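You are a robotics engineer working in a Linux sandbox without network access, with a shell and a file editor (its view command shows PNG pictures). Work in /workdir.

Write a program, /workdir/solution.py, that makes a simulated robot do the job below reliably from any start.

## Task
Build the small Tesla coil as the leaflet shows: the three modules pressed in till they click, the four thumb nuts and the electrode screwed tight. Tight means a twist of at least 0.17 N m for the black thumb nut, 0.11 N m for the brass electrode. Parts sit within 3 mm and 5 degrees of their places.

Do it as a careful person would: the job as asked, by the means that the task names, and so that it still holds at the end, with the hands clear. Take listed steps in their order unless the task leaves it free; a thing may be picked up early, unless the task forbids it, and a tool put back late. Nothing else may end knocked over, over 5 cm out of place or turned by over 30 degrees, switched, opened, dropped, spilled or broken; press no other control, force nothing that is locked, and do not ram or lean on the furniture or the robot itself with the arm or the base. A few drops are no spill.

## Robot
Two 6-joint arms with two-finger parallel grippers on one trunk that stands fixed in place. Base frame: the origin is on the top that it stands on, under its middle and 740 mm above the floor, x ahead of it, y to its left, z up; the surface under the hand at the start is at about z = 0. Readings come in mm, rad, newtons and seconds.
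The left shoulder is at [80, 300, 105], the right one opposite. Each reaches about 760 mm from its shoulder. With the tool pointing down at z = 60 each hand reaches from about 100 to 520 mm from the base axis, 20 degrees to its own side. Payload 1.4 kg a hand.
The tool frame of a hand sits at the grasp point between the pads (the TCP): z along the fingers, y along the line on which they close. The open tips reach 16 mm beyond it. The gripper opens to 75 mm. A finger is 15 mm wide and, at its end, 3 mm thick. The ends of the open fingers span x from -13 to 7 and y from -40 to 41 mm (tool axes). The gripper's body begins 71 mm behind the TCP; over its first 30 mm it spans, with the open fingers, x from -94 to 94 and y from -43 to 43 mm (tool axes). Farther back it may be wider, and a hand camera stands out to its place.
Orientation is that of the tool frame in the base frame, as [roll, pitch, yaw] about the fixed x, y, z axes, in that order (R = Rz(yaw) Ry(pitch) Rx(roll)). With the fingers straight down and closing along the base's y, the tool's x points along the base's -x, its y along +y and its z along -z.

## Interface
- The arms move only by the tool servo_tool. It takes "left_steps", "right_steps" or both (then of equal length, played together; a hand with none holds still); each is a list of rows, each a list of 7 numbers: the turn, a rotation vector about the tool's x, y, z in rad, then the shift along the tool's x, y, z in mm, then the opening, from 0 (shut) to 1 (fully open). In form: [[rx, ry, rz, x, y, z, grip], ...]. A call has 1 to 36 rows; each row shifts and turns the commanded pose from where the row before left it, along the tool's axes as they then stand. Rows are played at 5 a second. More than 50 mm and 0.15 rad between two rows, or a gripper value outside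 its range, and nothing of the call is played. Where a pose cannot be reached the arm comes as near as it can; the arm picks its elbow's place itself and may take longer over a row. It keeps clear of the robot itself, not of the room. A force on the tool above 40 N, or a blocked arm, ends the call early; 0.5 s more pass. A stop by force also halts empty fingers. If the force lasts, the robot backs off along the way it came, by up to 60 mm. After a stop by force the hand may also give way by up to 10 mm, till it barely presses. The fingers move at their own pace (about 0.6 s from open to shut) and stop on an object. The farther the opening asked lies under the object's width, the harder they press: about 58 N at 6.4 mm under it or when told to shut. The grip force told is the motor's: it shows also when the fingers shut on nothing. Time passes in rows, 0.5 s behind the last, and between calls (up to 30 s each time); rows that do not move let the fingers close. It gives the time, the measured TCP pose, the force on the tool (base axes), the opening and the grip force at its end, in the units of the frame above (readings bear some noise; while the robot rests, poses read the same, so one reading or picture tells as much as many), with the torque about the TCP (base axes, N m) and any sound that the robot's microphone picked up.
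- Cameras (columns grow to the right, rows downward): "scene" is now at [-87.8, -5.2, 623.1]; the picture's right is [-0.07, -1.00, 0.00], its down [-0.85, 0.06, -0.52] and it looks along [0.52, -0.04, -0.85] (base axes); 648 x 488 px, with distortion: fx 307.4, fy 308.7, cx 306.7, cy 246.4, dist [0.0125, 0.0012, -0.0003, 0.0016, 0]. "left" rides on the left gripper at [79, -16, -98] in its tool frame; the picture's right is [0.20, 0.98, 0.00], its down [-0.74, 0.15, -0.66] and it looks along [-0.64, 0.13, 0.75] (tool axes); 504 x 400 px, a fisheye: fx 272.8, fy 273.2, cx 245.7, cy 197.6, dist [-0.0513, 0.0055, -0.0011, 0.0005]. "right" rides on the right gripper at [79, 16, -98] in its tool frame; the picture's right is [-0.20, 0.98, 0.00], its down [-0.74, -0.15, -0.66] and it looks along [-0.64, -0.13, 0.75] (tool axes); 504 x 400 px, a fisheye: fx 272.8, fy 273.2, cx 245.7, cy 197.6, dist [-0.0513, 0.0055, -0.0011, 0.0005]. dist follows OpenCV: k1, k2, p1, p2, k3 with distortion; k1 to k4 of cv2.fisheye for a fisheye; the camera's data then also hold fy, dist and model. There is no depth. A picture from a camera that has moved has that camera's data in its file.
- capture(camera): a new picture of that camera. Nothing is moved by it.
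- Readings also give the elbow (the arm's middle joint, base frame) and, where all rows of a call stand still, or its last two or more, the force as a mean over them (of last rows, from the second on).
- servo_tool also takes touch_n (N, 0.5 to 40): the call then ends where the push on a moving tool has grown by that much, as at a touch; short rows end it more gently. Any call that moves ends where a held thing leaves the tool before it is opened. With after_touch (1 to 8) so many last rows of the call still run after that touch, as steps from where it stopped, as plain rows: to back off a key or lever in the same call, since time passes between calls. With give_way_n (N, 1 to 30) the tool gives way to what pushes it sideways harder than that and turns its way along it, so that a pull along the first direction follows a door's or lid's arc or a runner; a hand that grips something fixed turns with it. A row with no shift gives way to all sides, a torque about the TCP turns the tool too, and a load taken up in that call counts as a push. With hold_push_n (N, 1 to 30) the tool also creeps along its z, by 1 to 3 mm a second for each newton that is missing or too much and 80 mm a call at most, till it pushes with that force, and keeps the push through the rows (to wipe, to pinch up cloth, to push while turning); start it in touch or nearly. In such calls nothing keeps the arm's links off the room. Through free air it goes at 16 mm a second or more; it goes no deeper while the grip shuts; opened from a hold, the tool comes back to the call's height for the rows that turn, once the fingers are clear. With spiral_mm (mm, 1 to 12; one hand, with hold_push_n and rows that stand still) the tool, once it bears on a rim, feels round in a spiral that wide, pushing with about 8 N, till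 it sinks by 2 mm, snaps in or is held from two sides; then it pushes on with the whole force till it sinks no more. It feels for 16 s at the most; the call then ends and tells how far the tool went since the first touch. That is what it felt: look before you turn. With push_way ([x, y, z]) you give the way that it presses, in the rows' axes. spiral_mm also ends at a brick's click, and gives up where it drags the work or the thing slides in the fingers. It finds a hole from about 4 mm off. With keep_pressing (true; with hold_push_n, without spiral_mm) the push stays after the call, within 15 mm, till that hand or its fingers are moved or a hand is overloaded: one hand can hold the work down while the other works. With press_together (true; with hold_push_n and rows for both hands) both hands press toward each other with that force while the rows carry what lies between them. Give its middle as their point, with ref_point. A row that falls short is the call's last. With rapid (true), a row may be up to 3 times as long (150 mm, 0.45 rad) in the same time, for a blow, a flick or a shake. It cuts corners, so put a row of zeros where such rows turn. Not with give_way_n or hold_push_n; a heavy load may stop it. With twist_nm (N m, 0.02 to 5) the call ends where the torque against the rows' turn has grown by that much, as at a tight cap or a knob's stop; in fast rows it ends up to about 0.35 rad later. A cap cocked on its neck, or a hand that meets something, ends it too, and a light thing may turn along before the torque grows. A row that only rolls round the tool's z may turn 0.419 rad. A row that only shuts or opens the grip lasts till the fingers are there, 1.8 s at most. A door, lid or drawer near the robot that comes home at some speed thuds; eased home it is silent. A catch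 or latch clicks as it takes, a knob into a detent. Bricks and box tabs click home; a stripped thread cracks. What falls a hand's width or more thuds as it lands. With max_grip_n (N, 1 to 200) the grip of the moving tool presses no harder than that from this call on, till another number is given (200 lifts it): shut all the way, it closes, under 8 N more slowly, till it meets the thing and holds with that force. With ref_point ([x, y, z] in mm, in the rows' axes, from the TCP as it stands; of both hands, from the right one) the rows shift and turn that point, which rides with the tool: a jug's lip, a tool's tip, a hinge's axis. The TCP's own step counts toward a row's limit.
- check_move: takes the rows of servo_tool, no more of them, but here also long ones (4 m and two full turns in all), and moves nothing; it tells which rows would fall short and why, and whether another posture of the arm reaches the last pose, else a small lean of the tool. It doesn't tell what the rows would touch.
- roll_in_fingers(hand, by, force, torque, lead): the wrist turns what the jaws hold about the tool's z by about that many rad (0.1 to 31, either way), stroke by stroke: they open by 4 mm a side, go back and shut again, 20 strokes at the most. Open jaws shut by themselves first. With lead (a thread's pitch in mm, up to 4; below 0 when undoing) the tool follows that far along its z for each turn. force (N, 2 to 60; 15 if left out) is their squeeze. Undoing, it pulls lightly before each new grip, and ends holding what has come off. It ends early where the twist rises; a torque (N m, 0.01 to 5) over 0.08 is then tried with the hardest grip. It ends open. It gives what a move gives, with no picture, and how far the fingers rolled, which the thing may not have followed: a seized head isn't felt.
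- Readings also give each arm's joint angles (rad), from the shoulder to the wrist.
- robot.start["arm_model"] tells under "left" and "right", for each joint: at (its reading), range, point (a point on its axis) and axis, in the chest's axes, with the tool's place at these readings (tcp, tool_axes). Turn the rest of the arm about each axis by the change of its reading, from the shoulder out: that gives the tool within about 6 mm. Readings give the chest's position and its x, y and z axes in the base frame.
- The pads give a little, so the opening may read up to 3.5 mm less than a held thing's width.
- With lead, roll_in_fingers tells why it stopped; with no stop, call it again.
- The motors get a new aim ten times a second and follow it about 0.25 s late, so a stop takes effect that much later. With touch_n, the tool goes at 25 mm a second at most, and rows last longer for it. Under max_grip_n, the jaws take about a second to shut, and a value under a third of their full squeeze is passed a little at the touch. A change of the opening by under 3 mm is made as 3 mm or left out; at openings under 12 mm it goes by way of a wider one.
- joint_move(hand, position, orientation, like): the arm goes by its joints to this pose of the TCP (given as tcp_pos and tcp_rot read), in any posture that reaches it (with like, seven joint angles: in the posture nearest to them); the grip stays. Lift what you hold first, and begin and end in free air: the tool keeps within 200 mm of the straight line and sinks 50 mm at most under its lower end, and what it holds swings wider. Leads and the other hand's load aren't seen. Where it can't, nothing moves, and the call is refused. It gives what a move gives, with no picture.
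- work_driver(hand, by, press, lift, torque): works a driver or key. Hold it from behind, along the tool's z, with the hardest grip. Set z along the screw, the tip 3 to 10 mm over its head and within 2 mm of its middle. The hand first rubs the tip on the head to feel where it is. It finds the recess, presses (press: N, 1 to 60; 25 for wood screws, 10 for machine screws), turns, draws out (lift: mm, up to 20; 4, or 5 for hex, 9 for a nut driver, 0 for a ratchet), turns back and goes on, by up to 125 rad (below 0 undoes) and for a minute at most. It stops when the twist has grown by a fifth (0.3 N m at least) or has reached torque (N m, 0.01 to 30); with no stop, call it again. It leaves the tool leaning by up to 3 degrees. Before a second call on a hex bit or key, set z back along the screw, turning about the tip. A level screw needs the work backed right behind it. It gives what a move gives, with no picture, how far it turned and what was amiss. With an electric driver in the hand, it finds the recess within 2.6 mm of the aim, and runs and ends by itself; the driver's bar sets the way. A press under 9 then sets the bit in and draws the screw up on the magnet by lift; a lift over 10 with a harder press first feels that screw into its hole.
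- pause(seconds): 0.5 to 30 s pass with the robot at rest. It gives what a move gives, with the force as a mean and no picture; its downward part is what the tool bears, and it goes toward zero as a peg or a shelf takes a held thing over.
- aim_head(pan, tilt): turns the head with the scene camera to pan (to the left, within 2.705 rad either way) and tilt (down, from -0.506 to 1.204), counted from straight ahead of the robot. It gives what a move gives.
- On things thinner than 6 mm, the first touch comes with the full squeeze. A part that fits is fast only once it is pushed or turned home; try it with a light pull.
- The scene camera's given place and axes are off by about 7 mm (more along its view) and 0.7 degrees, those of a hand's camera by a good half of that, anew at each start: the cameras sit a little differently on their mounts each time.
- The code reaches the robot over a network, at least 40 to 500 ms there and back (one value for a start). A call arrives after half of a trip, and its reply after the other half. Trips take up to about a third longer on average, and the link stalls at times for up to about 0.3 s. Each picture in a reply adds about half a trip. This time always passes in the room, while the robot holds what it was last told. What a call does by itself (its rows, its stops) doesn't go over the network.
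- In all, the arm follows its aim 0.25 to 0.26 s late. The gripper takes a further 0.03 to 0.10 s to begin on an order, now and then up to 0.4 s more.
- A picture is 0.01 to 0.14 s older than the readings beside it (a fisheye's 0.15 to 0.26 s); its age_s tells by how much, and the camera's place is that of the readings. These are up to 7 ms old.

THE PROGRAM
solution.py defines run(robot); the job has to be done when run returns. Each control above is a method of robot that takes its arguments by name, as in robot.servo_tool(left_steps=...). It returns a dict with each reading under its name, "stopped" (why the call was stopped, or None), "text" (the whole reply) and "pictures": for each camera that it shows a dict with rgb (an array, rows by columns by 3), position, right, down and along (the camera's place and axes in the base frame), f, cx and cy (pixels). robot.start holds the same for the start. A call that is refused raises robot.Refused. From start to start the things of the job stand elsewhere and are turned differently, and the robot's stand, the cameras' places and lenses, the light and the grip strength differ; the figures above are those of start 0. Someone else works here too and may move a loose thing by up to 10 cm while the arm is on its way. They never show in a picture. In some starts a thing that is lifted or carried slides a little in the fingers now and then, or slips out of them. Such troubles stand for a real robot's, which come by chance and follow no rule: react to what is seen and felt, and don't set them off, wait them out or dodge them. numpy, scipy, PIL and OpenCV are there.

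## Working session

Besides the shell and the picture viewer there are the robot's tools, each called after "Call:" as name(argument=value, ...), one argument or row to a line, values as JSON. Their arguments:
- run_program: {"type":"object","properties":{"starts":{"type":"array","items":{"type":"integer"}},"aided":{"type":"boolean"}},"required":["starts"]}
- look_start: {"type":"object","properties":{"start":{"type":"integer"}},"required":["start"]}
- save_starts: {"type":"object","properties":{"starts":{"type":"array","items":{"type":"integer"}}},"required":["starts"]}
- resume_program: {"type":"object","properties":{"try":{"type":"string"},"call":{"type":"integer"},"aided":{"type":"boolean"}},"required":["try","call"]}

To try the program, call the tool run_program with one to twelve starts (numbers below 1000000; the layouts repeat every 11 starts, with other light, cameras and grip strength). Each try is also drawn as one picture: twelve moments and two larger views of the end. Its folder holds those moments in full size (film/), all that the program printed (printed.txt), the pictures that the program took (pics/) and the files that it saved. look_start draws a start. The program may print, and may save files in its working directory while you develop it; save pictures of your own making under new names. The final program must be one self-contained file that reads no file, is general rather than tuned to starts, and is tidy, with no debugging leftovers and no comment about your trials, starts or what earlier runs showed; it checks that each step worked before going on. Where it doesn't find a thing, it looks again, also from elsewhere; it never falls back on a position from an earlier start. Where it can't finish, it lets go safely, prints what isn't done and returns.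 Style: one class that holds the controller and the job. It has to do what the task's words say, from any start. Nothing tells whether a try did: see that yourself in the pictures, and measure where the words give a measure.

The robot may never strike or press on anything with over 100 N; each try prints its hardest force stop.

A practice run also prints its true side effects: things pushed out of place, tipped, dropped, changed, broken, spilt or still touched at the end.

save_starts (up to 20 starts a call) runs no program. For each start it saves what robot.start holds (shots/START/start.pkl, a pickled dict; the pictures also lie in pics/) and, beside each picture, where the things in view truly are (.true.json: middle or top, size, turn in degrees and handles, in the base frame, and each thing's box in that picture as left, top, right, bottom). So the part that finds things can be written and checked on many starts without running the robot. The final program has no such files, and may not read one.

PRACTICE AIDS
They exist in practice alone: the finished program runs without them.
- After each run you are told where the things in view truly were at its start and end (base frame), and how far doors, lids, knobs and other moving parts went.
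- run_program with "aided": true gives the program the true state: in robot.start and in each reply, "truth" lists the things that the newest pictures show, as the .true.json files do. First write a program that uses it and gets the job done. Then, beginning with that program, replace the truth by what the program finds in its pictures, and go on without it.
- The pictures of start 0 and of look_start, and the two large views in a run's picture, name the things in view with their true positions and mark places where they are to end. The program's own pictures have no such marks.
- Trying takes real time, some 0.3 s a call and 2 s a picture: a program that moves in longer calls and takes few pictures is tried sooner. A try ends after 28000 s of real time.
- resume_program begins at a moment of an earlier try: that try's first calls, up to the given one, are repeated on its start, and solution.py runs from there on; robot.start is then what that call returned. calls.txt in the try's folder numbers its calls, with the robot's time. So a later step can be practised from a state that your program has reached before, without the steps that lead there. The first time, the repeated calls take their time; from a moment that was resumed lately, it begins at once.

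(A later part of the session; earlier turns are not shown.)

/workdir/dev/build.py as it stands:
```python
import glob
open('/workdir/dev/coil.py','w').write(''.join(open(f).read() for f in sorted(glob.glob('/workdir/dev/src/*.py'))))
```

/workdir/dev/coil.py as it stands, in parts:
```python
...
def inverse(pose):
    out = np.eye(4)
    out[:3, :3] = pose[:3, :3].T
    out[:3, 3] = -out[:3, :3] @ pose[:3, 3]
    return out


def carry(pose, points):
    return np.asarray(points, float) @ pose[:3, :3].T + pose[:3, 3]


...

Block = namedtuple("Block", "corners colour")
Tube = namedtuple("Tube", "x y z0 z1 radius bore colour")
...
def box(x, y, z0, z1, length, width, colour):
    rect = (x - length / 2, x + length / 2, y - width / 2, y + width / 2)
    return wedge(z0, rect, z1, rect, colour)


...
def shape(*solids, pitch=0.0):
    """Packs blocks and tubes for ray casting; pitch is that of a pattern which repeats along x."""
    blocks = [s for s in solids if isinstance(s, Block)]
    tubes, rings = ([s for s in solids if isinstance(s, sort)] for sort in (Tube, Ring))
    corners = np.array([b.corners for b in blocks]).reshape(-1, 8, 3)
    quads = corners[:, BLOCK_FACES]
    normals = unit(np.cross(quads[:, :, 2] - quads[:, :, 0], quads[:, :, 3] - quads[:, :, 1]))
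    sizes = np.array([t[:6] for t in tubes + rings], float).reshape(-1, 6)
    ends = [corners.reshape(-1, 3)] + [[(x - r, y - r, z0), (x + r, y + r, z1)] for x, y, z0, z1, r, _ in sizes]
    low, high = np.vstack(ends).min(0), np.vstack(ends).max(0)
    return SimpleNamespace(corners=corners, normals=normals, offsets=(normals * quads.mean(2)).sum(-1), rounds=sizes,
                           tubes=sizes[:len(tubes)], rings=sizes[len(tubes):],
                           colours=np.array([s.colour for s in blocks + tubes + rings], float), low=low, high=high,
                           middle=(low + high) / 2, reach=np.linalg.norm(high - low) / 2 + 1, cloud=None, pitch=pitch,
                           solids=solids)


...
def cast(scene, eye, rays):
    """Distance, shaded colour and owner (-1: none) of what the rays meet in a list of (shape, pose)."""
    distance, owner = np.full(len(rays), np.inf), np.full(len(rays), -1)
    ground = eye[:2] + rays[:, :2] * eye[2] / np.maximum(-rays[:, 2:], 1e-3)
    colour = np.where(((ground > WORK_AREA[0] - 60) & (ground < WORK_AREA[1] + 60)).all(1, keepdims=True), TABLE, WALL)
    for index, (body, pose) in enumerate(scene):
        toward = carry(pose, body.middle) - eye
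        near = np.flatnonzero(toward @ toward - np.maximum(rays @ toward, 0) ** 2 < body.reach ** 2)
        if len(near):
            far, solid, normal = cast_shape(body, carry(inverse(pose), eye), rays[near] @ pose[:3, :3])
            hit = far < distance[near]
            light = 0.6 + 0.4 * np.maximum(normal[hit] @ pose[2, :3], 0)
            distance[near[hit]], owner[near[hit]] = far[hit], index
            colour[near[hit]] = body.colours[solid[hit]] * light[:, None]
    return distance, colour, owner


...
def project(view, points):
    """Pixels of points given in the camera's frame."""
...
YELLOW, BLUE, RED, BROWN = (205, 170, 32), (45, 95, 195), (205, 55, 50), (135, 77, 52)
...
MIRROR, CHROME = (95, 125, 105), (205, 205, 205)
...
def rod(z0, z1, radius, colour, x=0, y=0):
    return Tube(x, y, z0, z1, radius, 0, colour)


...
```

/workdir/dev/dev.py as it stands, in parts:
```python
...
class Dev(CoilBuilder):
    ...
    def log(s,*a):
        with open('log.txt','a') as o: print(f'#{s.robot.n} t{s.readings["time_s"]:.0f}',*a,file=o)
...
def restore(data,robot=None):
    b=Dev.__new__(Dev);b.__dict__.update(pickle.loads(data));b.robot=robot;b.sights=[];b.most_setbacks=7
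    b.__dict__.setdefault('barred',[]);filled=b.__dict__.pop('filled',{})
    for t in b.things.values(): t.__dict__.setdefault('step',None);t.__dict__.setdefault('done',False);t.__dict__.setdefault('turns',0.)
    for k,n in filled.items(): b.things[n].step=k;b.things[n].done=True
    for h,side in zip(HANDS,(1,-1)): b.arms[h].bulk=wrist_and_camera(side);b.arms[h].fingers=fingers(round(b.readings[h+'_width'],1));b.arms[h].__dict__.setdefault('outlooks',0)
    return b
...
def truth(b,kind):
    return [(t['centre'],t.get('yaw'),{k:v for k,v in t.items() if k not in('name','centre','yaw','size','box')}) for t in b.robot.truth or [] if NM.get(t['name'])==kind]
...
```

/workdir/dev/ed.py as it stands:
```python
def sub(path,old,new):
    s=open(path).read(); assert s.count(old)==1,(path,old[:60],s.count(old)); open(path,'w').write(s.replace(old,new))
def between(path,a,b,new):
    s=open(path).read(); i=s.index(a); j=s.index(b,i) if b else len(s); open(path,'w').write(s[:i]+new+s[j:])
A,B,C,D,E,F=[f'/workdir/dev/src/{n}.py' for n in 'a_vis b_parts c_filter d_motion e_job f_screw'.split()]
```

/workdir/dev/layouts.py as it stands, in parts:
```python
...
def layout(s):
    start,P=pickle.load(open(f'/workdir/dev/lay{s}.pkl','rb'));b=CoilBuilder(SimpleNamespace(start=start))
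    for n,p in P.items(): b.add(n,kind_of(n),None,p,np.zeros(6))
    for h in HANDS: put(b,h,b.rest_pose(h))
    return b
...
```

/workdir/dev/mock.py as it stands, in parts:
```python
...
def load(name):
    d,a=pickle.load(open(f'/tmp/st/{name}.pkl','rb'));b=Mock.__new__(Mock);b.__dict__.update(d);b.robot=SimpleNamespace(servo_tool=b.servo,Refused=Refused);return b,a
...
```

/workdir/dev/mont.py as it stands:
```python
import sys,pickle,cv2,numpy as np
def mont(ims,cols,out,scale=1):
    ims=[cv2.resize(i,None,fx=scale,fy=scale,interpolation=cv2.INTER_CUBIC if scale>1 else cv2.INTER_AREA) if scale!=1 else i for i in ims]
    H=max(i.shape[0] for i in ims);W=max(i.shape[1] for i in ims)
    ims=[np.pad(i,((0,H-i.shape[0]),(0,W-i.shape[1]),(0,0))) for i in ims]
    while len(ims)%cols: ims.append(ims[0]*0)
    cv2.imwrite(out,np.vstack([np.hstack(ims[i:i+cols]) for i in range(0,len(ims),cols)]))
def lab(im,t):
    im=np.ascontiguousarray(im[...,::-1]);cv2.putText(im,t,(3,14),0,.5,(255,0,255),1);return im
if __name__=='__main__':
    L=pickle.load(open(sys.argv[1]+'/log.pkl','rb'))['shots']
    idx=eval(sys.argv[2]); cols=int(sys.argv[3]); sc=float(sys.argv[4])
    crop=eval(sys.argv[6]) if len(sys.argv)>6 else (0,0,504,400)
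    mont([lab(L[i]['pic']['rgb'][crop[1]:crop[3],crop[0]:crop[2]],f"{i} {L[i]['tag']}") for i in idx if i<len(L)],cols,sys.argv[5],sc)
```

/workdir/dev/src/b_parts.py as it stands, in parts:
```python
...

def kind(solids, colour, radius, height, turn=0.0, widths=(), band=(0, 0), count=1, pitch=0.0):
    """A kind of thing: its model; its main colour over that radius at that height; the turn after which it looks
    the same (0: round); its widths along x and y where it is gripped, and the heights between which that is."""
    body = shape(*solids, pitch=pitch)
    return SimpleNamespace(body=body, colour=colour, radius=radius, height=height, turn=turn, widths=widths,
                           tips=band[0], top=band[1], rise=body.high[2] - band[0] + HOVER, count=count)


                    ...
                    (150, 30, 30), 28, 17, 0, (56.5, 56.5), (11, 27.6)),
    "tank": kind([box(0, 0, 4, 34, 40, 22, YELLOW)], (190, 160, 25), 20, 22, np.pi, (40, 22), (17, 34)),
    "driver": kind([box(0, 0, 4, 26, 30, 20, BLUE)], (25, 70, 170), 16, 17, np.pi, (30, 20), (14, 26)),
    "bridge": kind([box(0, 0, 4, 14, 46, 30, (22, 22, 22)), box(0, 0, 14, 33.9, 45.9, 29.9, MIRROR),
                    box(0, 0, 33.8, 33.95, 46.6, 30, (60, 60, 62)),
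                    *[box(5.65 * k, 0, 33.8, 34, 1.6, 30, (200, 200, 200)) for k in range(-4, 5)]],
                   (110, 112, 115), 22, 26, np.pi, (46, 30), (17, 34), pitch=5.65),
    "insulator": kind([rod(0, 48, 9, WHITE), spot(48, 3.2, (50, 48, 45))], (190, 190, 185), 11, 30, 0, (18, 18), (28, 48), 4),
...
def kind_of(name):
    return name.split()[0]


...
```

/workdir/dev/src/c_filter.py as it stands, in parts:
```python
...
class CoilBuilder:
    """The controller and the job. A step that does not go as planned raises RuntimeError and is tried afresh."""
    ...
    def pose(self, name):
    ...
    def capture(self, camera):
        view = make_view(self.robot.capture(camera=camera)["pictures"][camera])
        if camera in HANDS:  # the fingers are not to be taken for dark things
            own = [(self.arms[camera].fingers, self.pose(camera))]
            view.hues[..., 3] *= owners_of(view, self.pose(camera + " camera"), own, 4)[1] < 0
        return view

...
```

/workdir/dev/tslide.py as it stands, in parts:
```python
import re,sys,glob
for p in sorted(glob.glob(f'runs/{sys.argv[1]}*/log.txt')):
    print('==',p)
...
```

```bash
cd /workdir; cat dev/mock.py; cat dev/par.sh; (time bash dev/par.sh dev/mock.py 11 560) 2>&1 | tail -40
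```

```text
"""Flow test on the true layouts with an ideal robot and no pictures."""
import sys; sys.path.insert(0,'/workdir/dev')
from layouts import *
class Refused(Exception): pass
class Mock(CoilBuilder):
    def capture(s,c): s.n+=1;s.t+=1.3;s.pics+=1
    def study(s,v,c,*names): return {n:True for n in names}
    def check_table(s): s.capture(0)
    def search_missing(s,v,c): pass
    def raise_hands(s): pass
    def place(s,h,seat,m): s.seat=seat;s.out.append(seat.kind[:3]+h[0].upper()+('' if seat.parent else '*'));super().place(h,seat,m)
    def take(s,p): s.w=p.grip.width;super().take(p)
    def steady(s,h,n): w=s.w;s.w=37.5;s.dump('steady',h,n);super().steady(h,n);s.w=w;s.out.append(f(np.degrees(s.angles(h)),0))
    def turn_tight(s,n,seat,p): s.w=p.grip.width;s.cur=(n,seat);s.out.append(f'{p.hand[0]}{np.degrees(p.spins[0]-p.spins[-1]):.0f}');super().turn_tight(n,seat,p)
    def report(s,t):
        s.out.append('\n   '+t)
        if t.startswith('Setback'):
            s.left-=1
            if s.left<0: raise Cap()
    def dump(s,tag,*a):
        d={k:v for k,v in s.__dict__.items() if k not in('robot',)};pickle.dump((d,a),open(f'/tmp/st/{s.k}_{s.n}_{tag}.pkl','wb'));s.out.append(f'<{s.k}_{s.n}_{tag}>')
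    def travel(s,h,p):
        t=time.time()
        try: super().travel(h,p)
        except RuntimeError: s.dump('travel',h,p);raise
        if time.time()-t>4: s.out.append(f'(travel {time.time()-t:.0f}s)')
    def stopover(s,n,seat):
        t=time.time();r=super().stopover(n,seat)
        if not r[1]: s.dump('plan',n,seat)
        if time.time()-t>4: s.out.append(f'(stop {time.time()-t:.0f}s)')
        return r
    def servo(s,**a):
        s.n+=1;r={'stopped':None}
        for h in HANDS:
            rows=a.get(h+'_steps')
            if not rows: continue
            assert len(rows)<=36
            p=s.reading(h);k=3 if a.get('rapid') else 1;s.t+=0.9+0.2*len(rows)
            for row in rows:
                assert np.linalg.norm(row[3:6])<=50*k and np.linalg.norm(row[:3])<=0.15*k,row
                p=p@frame(row[3:6],row[:3])
                if joint_room(s.arms[h],arm_angles(s.arms[h],p))<-0.01: s.out.append(f'!LIM{np.argmin(np.minimum(s.arms[h].high-arm_angles(s.arms[h],p),arm_angles(s.arms[h],p)-s.arms[h].low))+1}:{sys._getframe(4).f_code.co_name}:{np.degrees(joint_room(s.arms[h],arm_angles(s.arms[h],p))):.0f}')
            if 'hold_push_n' in a:
                p=raised(p,-(s.offset(s.arms[h].held,s.seat)[2]-s.seat.thread));r['heard']='snap'
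            if 'twist_nm' in a and s.offset(*s.cur)[2]<=0.01: r['stopped']='torque'
            r[h+'_tcp_pos']=p[:3,3];r[h+'_tcp_rot']=Rotation.from_matrix(p[:3,:3]).as_euler('xyz');r[h+'_moment']=[0,0,0]
            r[h+'_width']=rows[-1][6]*75 or (s.readings[h+'_width'] if s.arms[h].held else s.w-1.5)
        return r
def mock(k):
    b=layout(k);b.__class__=Mock;b.n=b.t=b.pics=0;b.out=[];b.k=k;b.left=0;b.robot=SimpleNamespace(servo_tool=b.servo,Refused=Refused);return b
def load(name):
    d,a=pickle.load(open(f'/tmp/st/{name}.pkl','rb'));b=Mock.__new__(Mock);b.__dict__.update(d);b.robot=SimpleNamespace(servo_tool=b.servo,Refused=Refused);return b,a
def worst(b,h,a,top=3):
    arm=b.arms[h];t=arm_links(arm,a)[-1];col,up,fo,wr=b.arm_bodies(h,a);o=HANDS[h=='left']
    mv={'fingers':(fingers(round(b.readings[h+'_width'] if arm.held else max(arm.opening,b.readings[h+'_width']))),t),'bulk':(arm.bulk,t)}
    if arm.held: mv['load']=(b.body(arm.held),t@b.things[arm.held].local)
    R=[(round(distance_between(*m,*x,60),1),km,ko) for km,m in mv.items() for ko,x in(('col',col),('up',up))];mv.update(fore=fo,wrist=wr,upper=up)
    ob={k:(b.body(k),b.pose(k),0) for k in b.parts()+[o+' fingers'] if k!=arm.held};ob.update(mast=(MAST,np.eye(4),5),table=(TABLE_TOP,np.eye(4),0))
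    ob.update({'o'+k:(*x,20) for k,x in zip(('col','up','fore','wrist','bulk'),b.arm_bodies(o)+[(b.arms[o].bulk,b.pose(o))])})
    R+=[(round(distance_between(*m,*x[:2],80)-x[2],1),km,ko) for km,m in mv.items() for ko,x in ob.items()]
    return ' '.join(f'{d}:{a}/{c}' for d,a,c in sorted(R)[:top])
if __name__=='__main__':
  for k in eval(sys.argv[1]):
    b=mock(k);t=time.time()
    with suppress(Cap): b.build()
    print(k,f'calls {b.n} pics {b.pics} sim {b.t:.0f} cpu {time.time()-t:.0f}',' '.join(b.out),flush=True)
#!/bin/bash
# par.sh script N : runs script on even and odd starts in parallel
export OMP_NUM_THREADS=1 OPENBLAS_NUM_THREADS=1
cd /workdir; timeout 560 python3 $1 "range(0,$2,2)" > /tmp/m0 2>&1 & timeout 560 python3 $1 "range(1,$2,2)" > /tmp/m1 2>&1; wait; cut -c1-${3:-400} /tmp/m0 /tmp/m1
0 calls 536 pics 182 sim 1225 cpu 90 driL tanL briL insL insL insL insL decR nutL l225 nutL l240 nutL r240 nutL l240 priR secR (stop 5s) colR* (travel 4s) (travel 5s) colR torR eleR <0_483_steady> (travel 4s) [81 -10 143 -35 40 5] l105 
   The coil is built.
2 calls 538 pics 176 sim 1224 cpu 58 driL tanR briR insR insL insR insL decR nutL r232 nutL r202 nutL r240 nutL l232 priR secR colR torR eleR <2_475_steady> (travel 5s) [-72 8 133 -50 -38 -1] r82 
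   The coil is built.
4 calls 526 pics 177 sim 1145 cpu 64 driL tanR briR insR insR insR insR decR nutR (travel 6s) r195 nutL r240 nutR r247 nutL r240 priR secR colR torR eleR <4_463_steady> [-56 16 115 -35 27 3] r82 
   The coil is built.
6 calls 548 pics 179 sim 1161 cpu 82 driR tanR briR insR (travel 5s) insR insR insR decR (travel 7s) nutR (travel 6s) r142 nutR r127 nutR r217 nutL r240 priR secR colR torR (travel 4s) eleR <6_490_steady> [-56 22 107 -31 35 4] r90 
   The coil is built.
8 calls 602 pics 187 sim 1268 cpu 58 driR tanR briL insR insR insR insL decR nutR r232 nutL r240 nutR r52 nutL r240 priR secR colR torR (travel 5s) eleR <8_539_steady> [-57 15 117 -34 33 4] r82 
   The coil is built.
10 calls 520 pics 174 sim 1203 cpu 77 driL tanR briL insL insL insL (travel 16s) insL decR nutL r225 nutL l232 (travel 4s) nutL r240 nutL l240 priR secR colR torR eleR <10_467_steady> [-40 4 129 -34 50 7] r105 
   The coil is built.
1 calls 588 pics 185 sim 1223 cpu 58 driR tanR briR insR insR insR insL decR nutR r225 nutL r240 nutR r60 nutL r247 priR secR colR torR eleR <1_525_steady> [-57 18 112 -33 35 4] r82 
   The coil is built.
3 calls 546 pics 179 sim 1163 cpu 68 driR tanR briR (travel 6s) insR insR insR insR decR nutR r97 nutR r240 nutR r247 nutL r232 priR secR colR torR eleR <3_488_steady> [-53 21 108 -33 28 3] r90 
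   The coil is built.
5 calls 539 pics 177 sim 1202 cpu 60 driR tanR briL insR insL insL insL decR nutL r142 nutL l232 (travel 4s) nutL r247 nutL l232 priR secR colR torR eleR <5_481_steady> [-45 3 131 -36 42 5] r90 
   The coil is built.
7 calls 526 pics 176 sim 1174 cpu 50 driL tanL briL insL insL insL insL decL nutL l232 nutL l232 nutL l232 nutL l247 priR secL colL torR eleL <7_463_steady> [55 9 124 -37 -25 -3] l82 
   The coil is built.
9 calls 531 pics 182 sim 1170 cpu 96 driL tanL briL insL insL insL insL decR nutL l225 nutL l240 nutL l240 nutL l240 priR secR (stop 26s) colR* colL (travel 4s) torR eleR <9_478_steady> (travel 5s) [81 -10 143 -34 44 6] l105 
   The coil is built.

real	7m10.408s
user	12m35.258s
sys	0m0.493s
```

```bash
cd /workdir; cat dev/relook.py; cat > dev/drops.py <<'EOF'
"""The drop cases of run 029: (run, name, scene call, close calls, true centre, yaw, tilt)."""
from relook import *
import re
def cases():
    out=[]
    for run in sorted(glob.glob('/workdir/runs/029_start*')):
        for l in open(run+'/log.txt'):
            m=re.match(r'#(\d+) t\d+ DROP (\w+(?: \d)?) (\[.*?\]) (.*)',l)
            if m: out.append(SimpleNamespace(run=run,n=int(m[1]),name=m[2],truth=eval(m[4]),close=[],before=np.array(m[3][1:-1].split(),float)))
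            m=re.match(r'#(\d+) t\d+ CLOSE',l)
            if m: out[-1].close.append(int(m[1]))
    return out
def look(c,n):
    D=pickle.load(open(f'{c.run}/looks/{n:04d}.pkl','rb'));b=restore(D['after']);cam=D['cam']
    b.robot=SimpleNamespace(capture=lambda camera:{'pictures':{cam:D['pic']}},n=n,truth=None,pic=None)
    return b,CoilBuilder.capture(b,cam),cam
if __name__=='__main__':
    ims=[]
    for c in cases():
        if not c.close or kind_of(c.name) not in sys.argv[1].split(','): continue
        for n in [c.n]+c.close:
            b,v,cam=look(c,n);p=project(v,carry(inverse(b.pose(cam+' camera')),c.truth[0][0]));S=int(sys.argv[2])//(3 if cam=='scene' else 1)
            im=cv2.getRectSubPix((255*np.clip(v.rgb/255,0,1)**.7).astype(np.uint8),(S,S),tuple(map(float,p)));im=cv2.resize(im,(260,260),interpolation=cv2.INTER_CUBIC)[...,::-1].copy()
            cv2.putText(im,f'{c.run[-2:]} {n} t{c.truth[0][2]["tilt"]}',(3,14),0,.5,(0,255,255),1);ims.append(im)
    mont(ims,6,'/workdir/v/a.png')
EOF
cd dev && python3 drops.py driver,tank,bridge 150
```

```text
"""relook.py RUN "[calls]" cols scale crop: redo looks offline with the present code"""
from dev import *
from mont import mont
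import glob
def relook(run,n):
    D=pickle.load(open(f"{glob.glob('runs/'+run+'*')[0]}/looks/{n:04d}.pkl",'rb'));b=restore(D['state'],Spy(SimpleNamespace(start=None,Refused=None,capture=lambda camera:{'pictures':{camera:D['pic']}})))
    Dev.keep=lambda s,names=():None;b.look(D['cam'],*D['names']);return b,D
if __name__=='__main__':
    ims=[];sc=float(sys.argv[4]);crop=eval(sys.argv[5]) if len(sys.argv)>5 else None
    for n in eval(sys.argv[2]):
        b,D=relook(sys.argv[1],n);print(n,' | '.join(b.sights)[:330]);im=overlay(b,b.cur[0],D['cam'],sc)
        if crop: im=np.ascontiguousarray(im[int(crop[1]*sc):int(crop[3]*sc),int(crop[0]*sc):int(crop[2]*sc)])
        cv2.putText(im,f'{n}',(3,16),0,.6,(0,255,255),2);ims.append(im)
    mont(ims,int(sys.argv[3]),'v/a.png')
```

View /workdir/v/a.png

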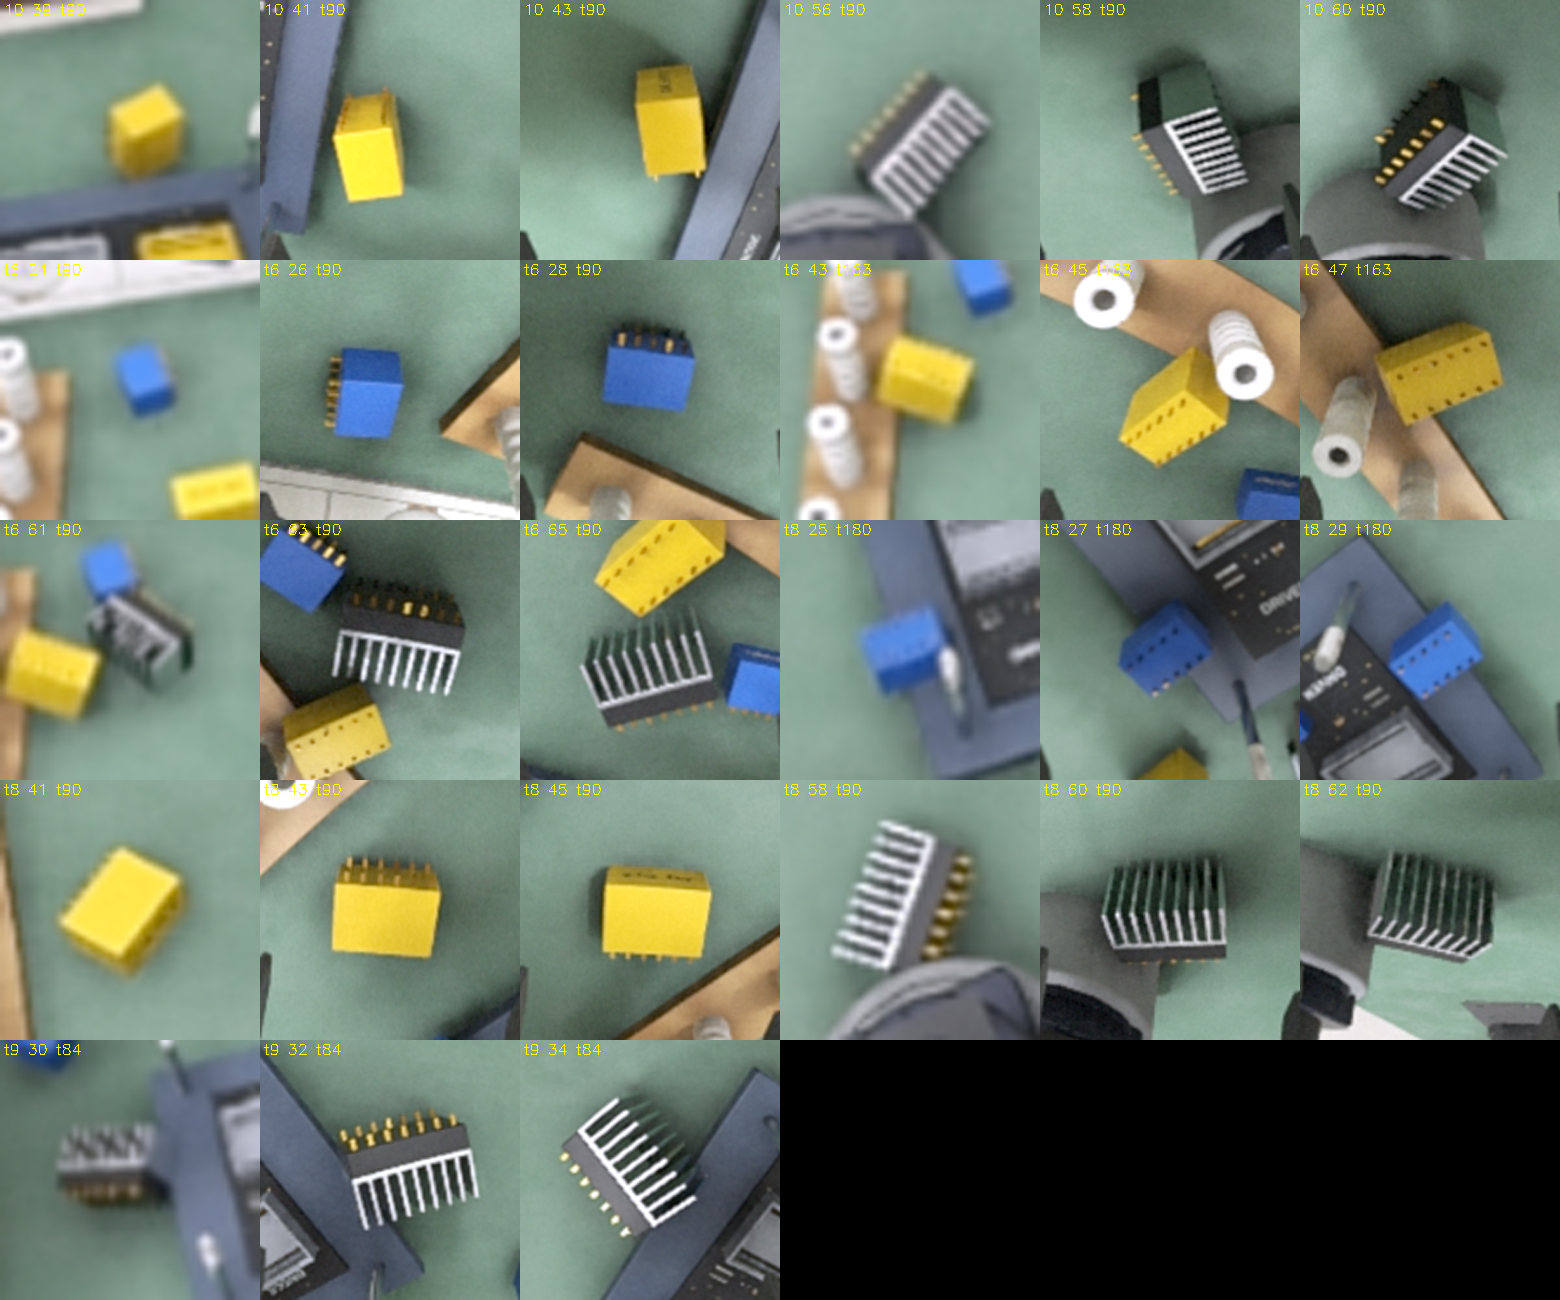

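```bash
cd /workdir; cp -r dev/src dev/src_old3
cat > /tmp/e1.py <<'EOF'
import sys; sys.path.insert(0,'/workdir/dev')
from ed import *
sub(A,'''colours=np.array([s.colour for s in blocks + tubes + rings], float), low=low, high=high,
                           middle=(low + high) / 2, reach=np.linalg.norm(high - low) / 2 + 1, cloud=None, pitch=pitch,
                           solids=solids)''','''colours=np.array([np.broadcast_to(s.colour, (2, 3)) for s in blocks + tubes + rings], float),
                           low=low, high=high, middle=(low + high) / 2, reach=np.linalg.norm(high - low) / 2 + 1,
                           cloud=None, pitch=pitch, solids=solids)''')
sub(A,'''            light = 0.6 + 0.4 * np.maximum(normal[hit] @ pose[2, :3], 0)
''','''            upward = np.maximum(normal[hit] @ pose[2, :3], 0)
''')
sub(A,'''body.colours[solid[hit]] * light[:, None]''','''body.colours[solid[hit], 1 * (upward > 0.6)] * (0.6 + 0.4 * upward[:, None])''')
sub(A,'''Block = namedtuple("Block", "corners colour")''','''# A solid's colour may be a pair: that of its other faces and that of those which look up, as with shiny metal.
Block = namedtuple("Block", "corners colour")''')
sub(B,'''def kind(solids''','''def pins(count, length, width):
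    return [rod(0, 4, 0.85, (200, 150, 45), x, side * width / 2) for x in np.linspace(-length, length, count) / 2 for side in (-1, 1)]


def kind(solids''')
sub(B,'''kind([box(0, 0, 4, 34, 40, 22, YELLOW)], ''','''kind([box(0, 0, 4, 34, 40, 22, YELLOW), *pins(6, 34, 16)], ''')
sub(B,'''kind([box(0, 0, 4, 26, 30, 20, BLUE)], ''','''kind([box(0, 0, 4, 26, 30, 20, BLUE), *pins(5, 24, 14)], ''')
between(B,'''    "bridge": kind(''','''                   (110, 112, 115), 22''','''    "bridge": kind([box(0, 0, 4, 14, 46, 30, ((22, 22, 22), (70, 70, 72))), box(0, 0, 14, 16, 46.8, 30, (MIRROR, CHROME)),
                    box(0, 0, 16, 33.9, 45.9, 29.8, (MIRROR, (60, 60, 62))), *pins(7, 40, 24),
                    *[box(5.65 * k, 0, 16, 34, 1.6, 30, (MIRROR, CHROME)) for k in range(-4, 5)]],
''')
EOF
python3 /tmp/e1.py; python3 dev/build.py; cat dev/tdet.py | head -40; cat dev/layouts.py; cd dev; python3 -c "
from layouts import *
b=layout(1);a=b.arms['left'];print(np.degrees(a.low),np.degrees(a.high),a.foot,a.upper,a.fore,a.drop,a.wrist)"; python3 drops.py insulator,nut,secondary 150
```

```text
import sys; sys.path.insert(0,'/workdir/dev')
from coil import *
import pickle,time,json
from mont import mont
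NM={'coil base':'base','white insulator':'insulator','brown deck plate':'deck','red primary coil':'primary','slim secondary coil':'secondary','brass collar':'collar','small toroid':'toroid','finned bridge module':'bridge','yellow tank capacitor':'tank','blue driver module':'driver','black thumb nut':'nut','brass electrode':'electrode','insulator rack':'rack','coil leaflet':'leaflet'}
def overlay(b,view,cam,s=2,names=None):
    im=cv2.resize(np.clip(view.rgb,0,255).astype(np.uint8)[...,::-1],None,fx=s,fy=s,interpolation=cv2.INTER_CUBIC)
    sc,nn=b.scene(cam);eye=b.pose(cam+' camera')
    for i,n in enumerate(nn):
        if names and n not in names: continue
        e=visible_edges(view,eye,sc,i,1.3)
        if len(e.points):
            for p in edge_pixels(view,e,inverse(eye)@sc[i][1])[0]: cv2.circle(im,tuple(np.int32(((p+.5)*s-.5)*16)),10,(255,0,255),-1,cv2.LINE_AA,4)
    return im
if __name__=='__main__':
  ims=[]
  class B(CoilBuilder):
    def search(b,*a): super().search(*a);b.all.update(b.scores)
  for s in eval(sys.argv[1]):
    D=pickle.load(open(f'runs/004_start{s}/log.pkl','rb'));L=D['shots']
    b=B(SimpleNamespace(start=D['start']));q=L[int(sys.argv[2])];b.readings.update(q['r']);b.all={}
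    T={(NM[t['name']],*t['centre'][:2]):t['yaw'] for x in L for t in x['r']['truth']}
    v=make_view(q['pic']);o=[];t0=time.time();b.search_missing(v,'scene')
    for n in NAMES[1:]:
        k=kind_of(n)
        if k=='insulator' and n[-1]!='1': continue
        if n in b.things:
            p=b.pose(n);c=[(np.hypot(x-p[0,3],y-p[1,3]),np.degrees(wrap(np.radians(yw)-yaw_of(p)))) for (kk,x,y),yw in T.items() if kk==k]
            d=min(c) if c else (-1,0)
            o.append(f'{k[:3]} {100*b.all.get(n,0):.0f}'+(f'/{d[0]:.0f}' if d[0]>16 else '')+(f'/{d[1]:.0f}d' if KINDS[k].turn and abs(d[1])>3 else ''))
        else: o.append(f'{k[:3]} NO')
    print(s,round(time.time()-t0),' '.join(o))
    ims.append(overlay(b,v,'scene')[160:720,100:1100])
  mont(ims[:4],2,'v/a.png')
"""Builders with the layouts entered (found by the scene search in run 004)."""
from dev import *
def find(s):
    D=pickle.load(open(f'/workdir/runs/004_start{s}/log.pkl','rb'));L=D['shots'];b=CoilBuilder(SimpleNamespace(start=D['start']))
    T={(NM[t['name']],*t['centre'][:2]):t['yaw'] for x in L for t in x['r']['truth']};t0=time.time();o=[]
    for q in (L[1],L[2],L[3]):
        b.readings.update(q['r']);b.search_missing(make_view(q['pic']),'scene');o.append(b.missing())
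        if not b.missing(): break
    for n in b.parts():
        k=kind_of(n);p=b.pose(n);c=[(np.hypot(x-p[0,3],y-p[1,3]),np.degrees(wrap(np.radians(yw)-yaw_of(p)))) for (kk,x,y),yw in T.items() if kk==k]
        if not c: o.append(f'{n}{f(p[:2,3],0)}')
        elif min(c)[0]>16 or KINDS[k].turn and abs((min(c)[1]+90)%180-90)>4: o.append(f'{n}!{f(min(c),0)}{f(p[:2,3],0)}')
    print(s,f'{time.time()-t0:.0f}s',*o,flush=True)
    pickle.dump((D['start']|{'pictures':{k:v for k,v in D['start']['pictures'].items()}},{n:b.pose(n) for n in b.parts() if b.things[n].parent is None}),open(f'/workdir/dev/lay{s}.pkl','wb'))
def layout(s):
    start,P=pickle.load(open(f'/workdir/dev/lay{s}.pkl','rb'));b=CoilBuilder(SimpleNamespace(start=start))
    for n,p in P.items(): b.add(n,kind_of(n),None,p,np.zeros(6))
    for h in HANDS: put(b,h,b.rest_pose(h))
    return b
def put(b,h,p): b.readings[h+'_tcp_pos']=p[:3,3];b.readings[h+'_tcp_rot']=Rotation.from_matrix(p[:3,:3]).as_euler('xyz')
if __name__=='__main__':
    for s in eval(sys.argv[1]): find(s)
[-173.   -88.   -11.8  -74.2  -88.  -118. ] [148.  118.  161.2 101.8  88.  118. ] [ 60.1 300.1 105. ] 264.0212491448369 252.2287057414362 73.93809569802963 [ -44.     0.  -166.3]
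```

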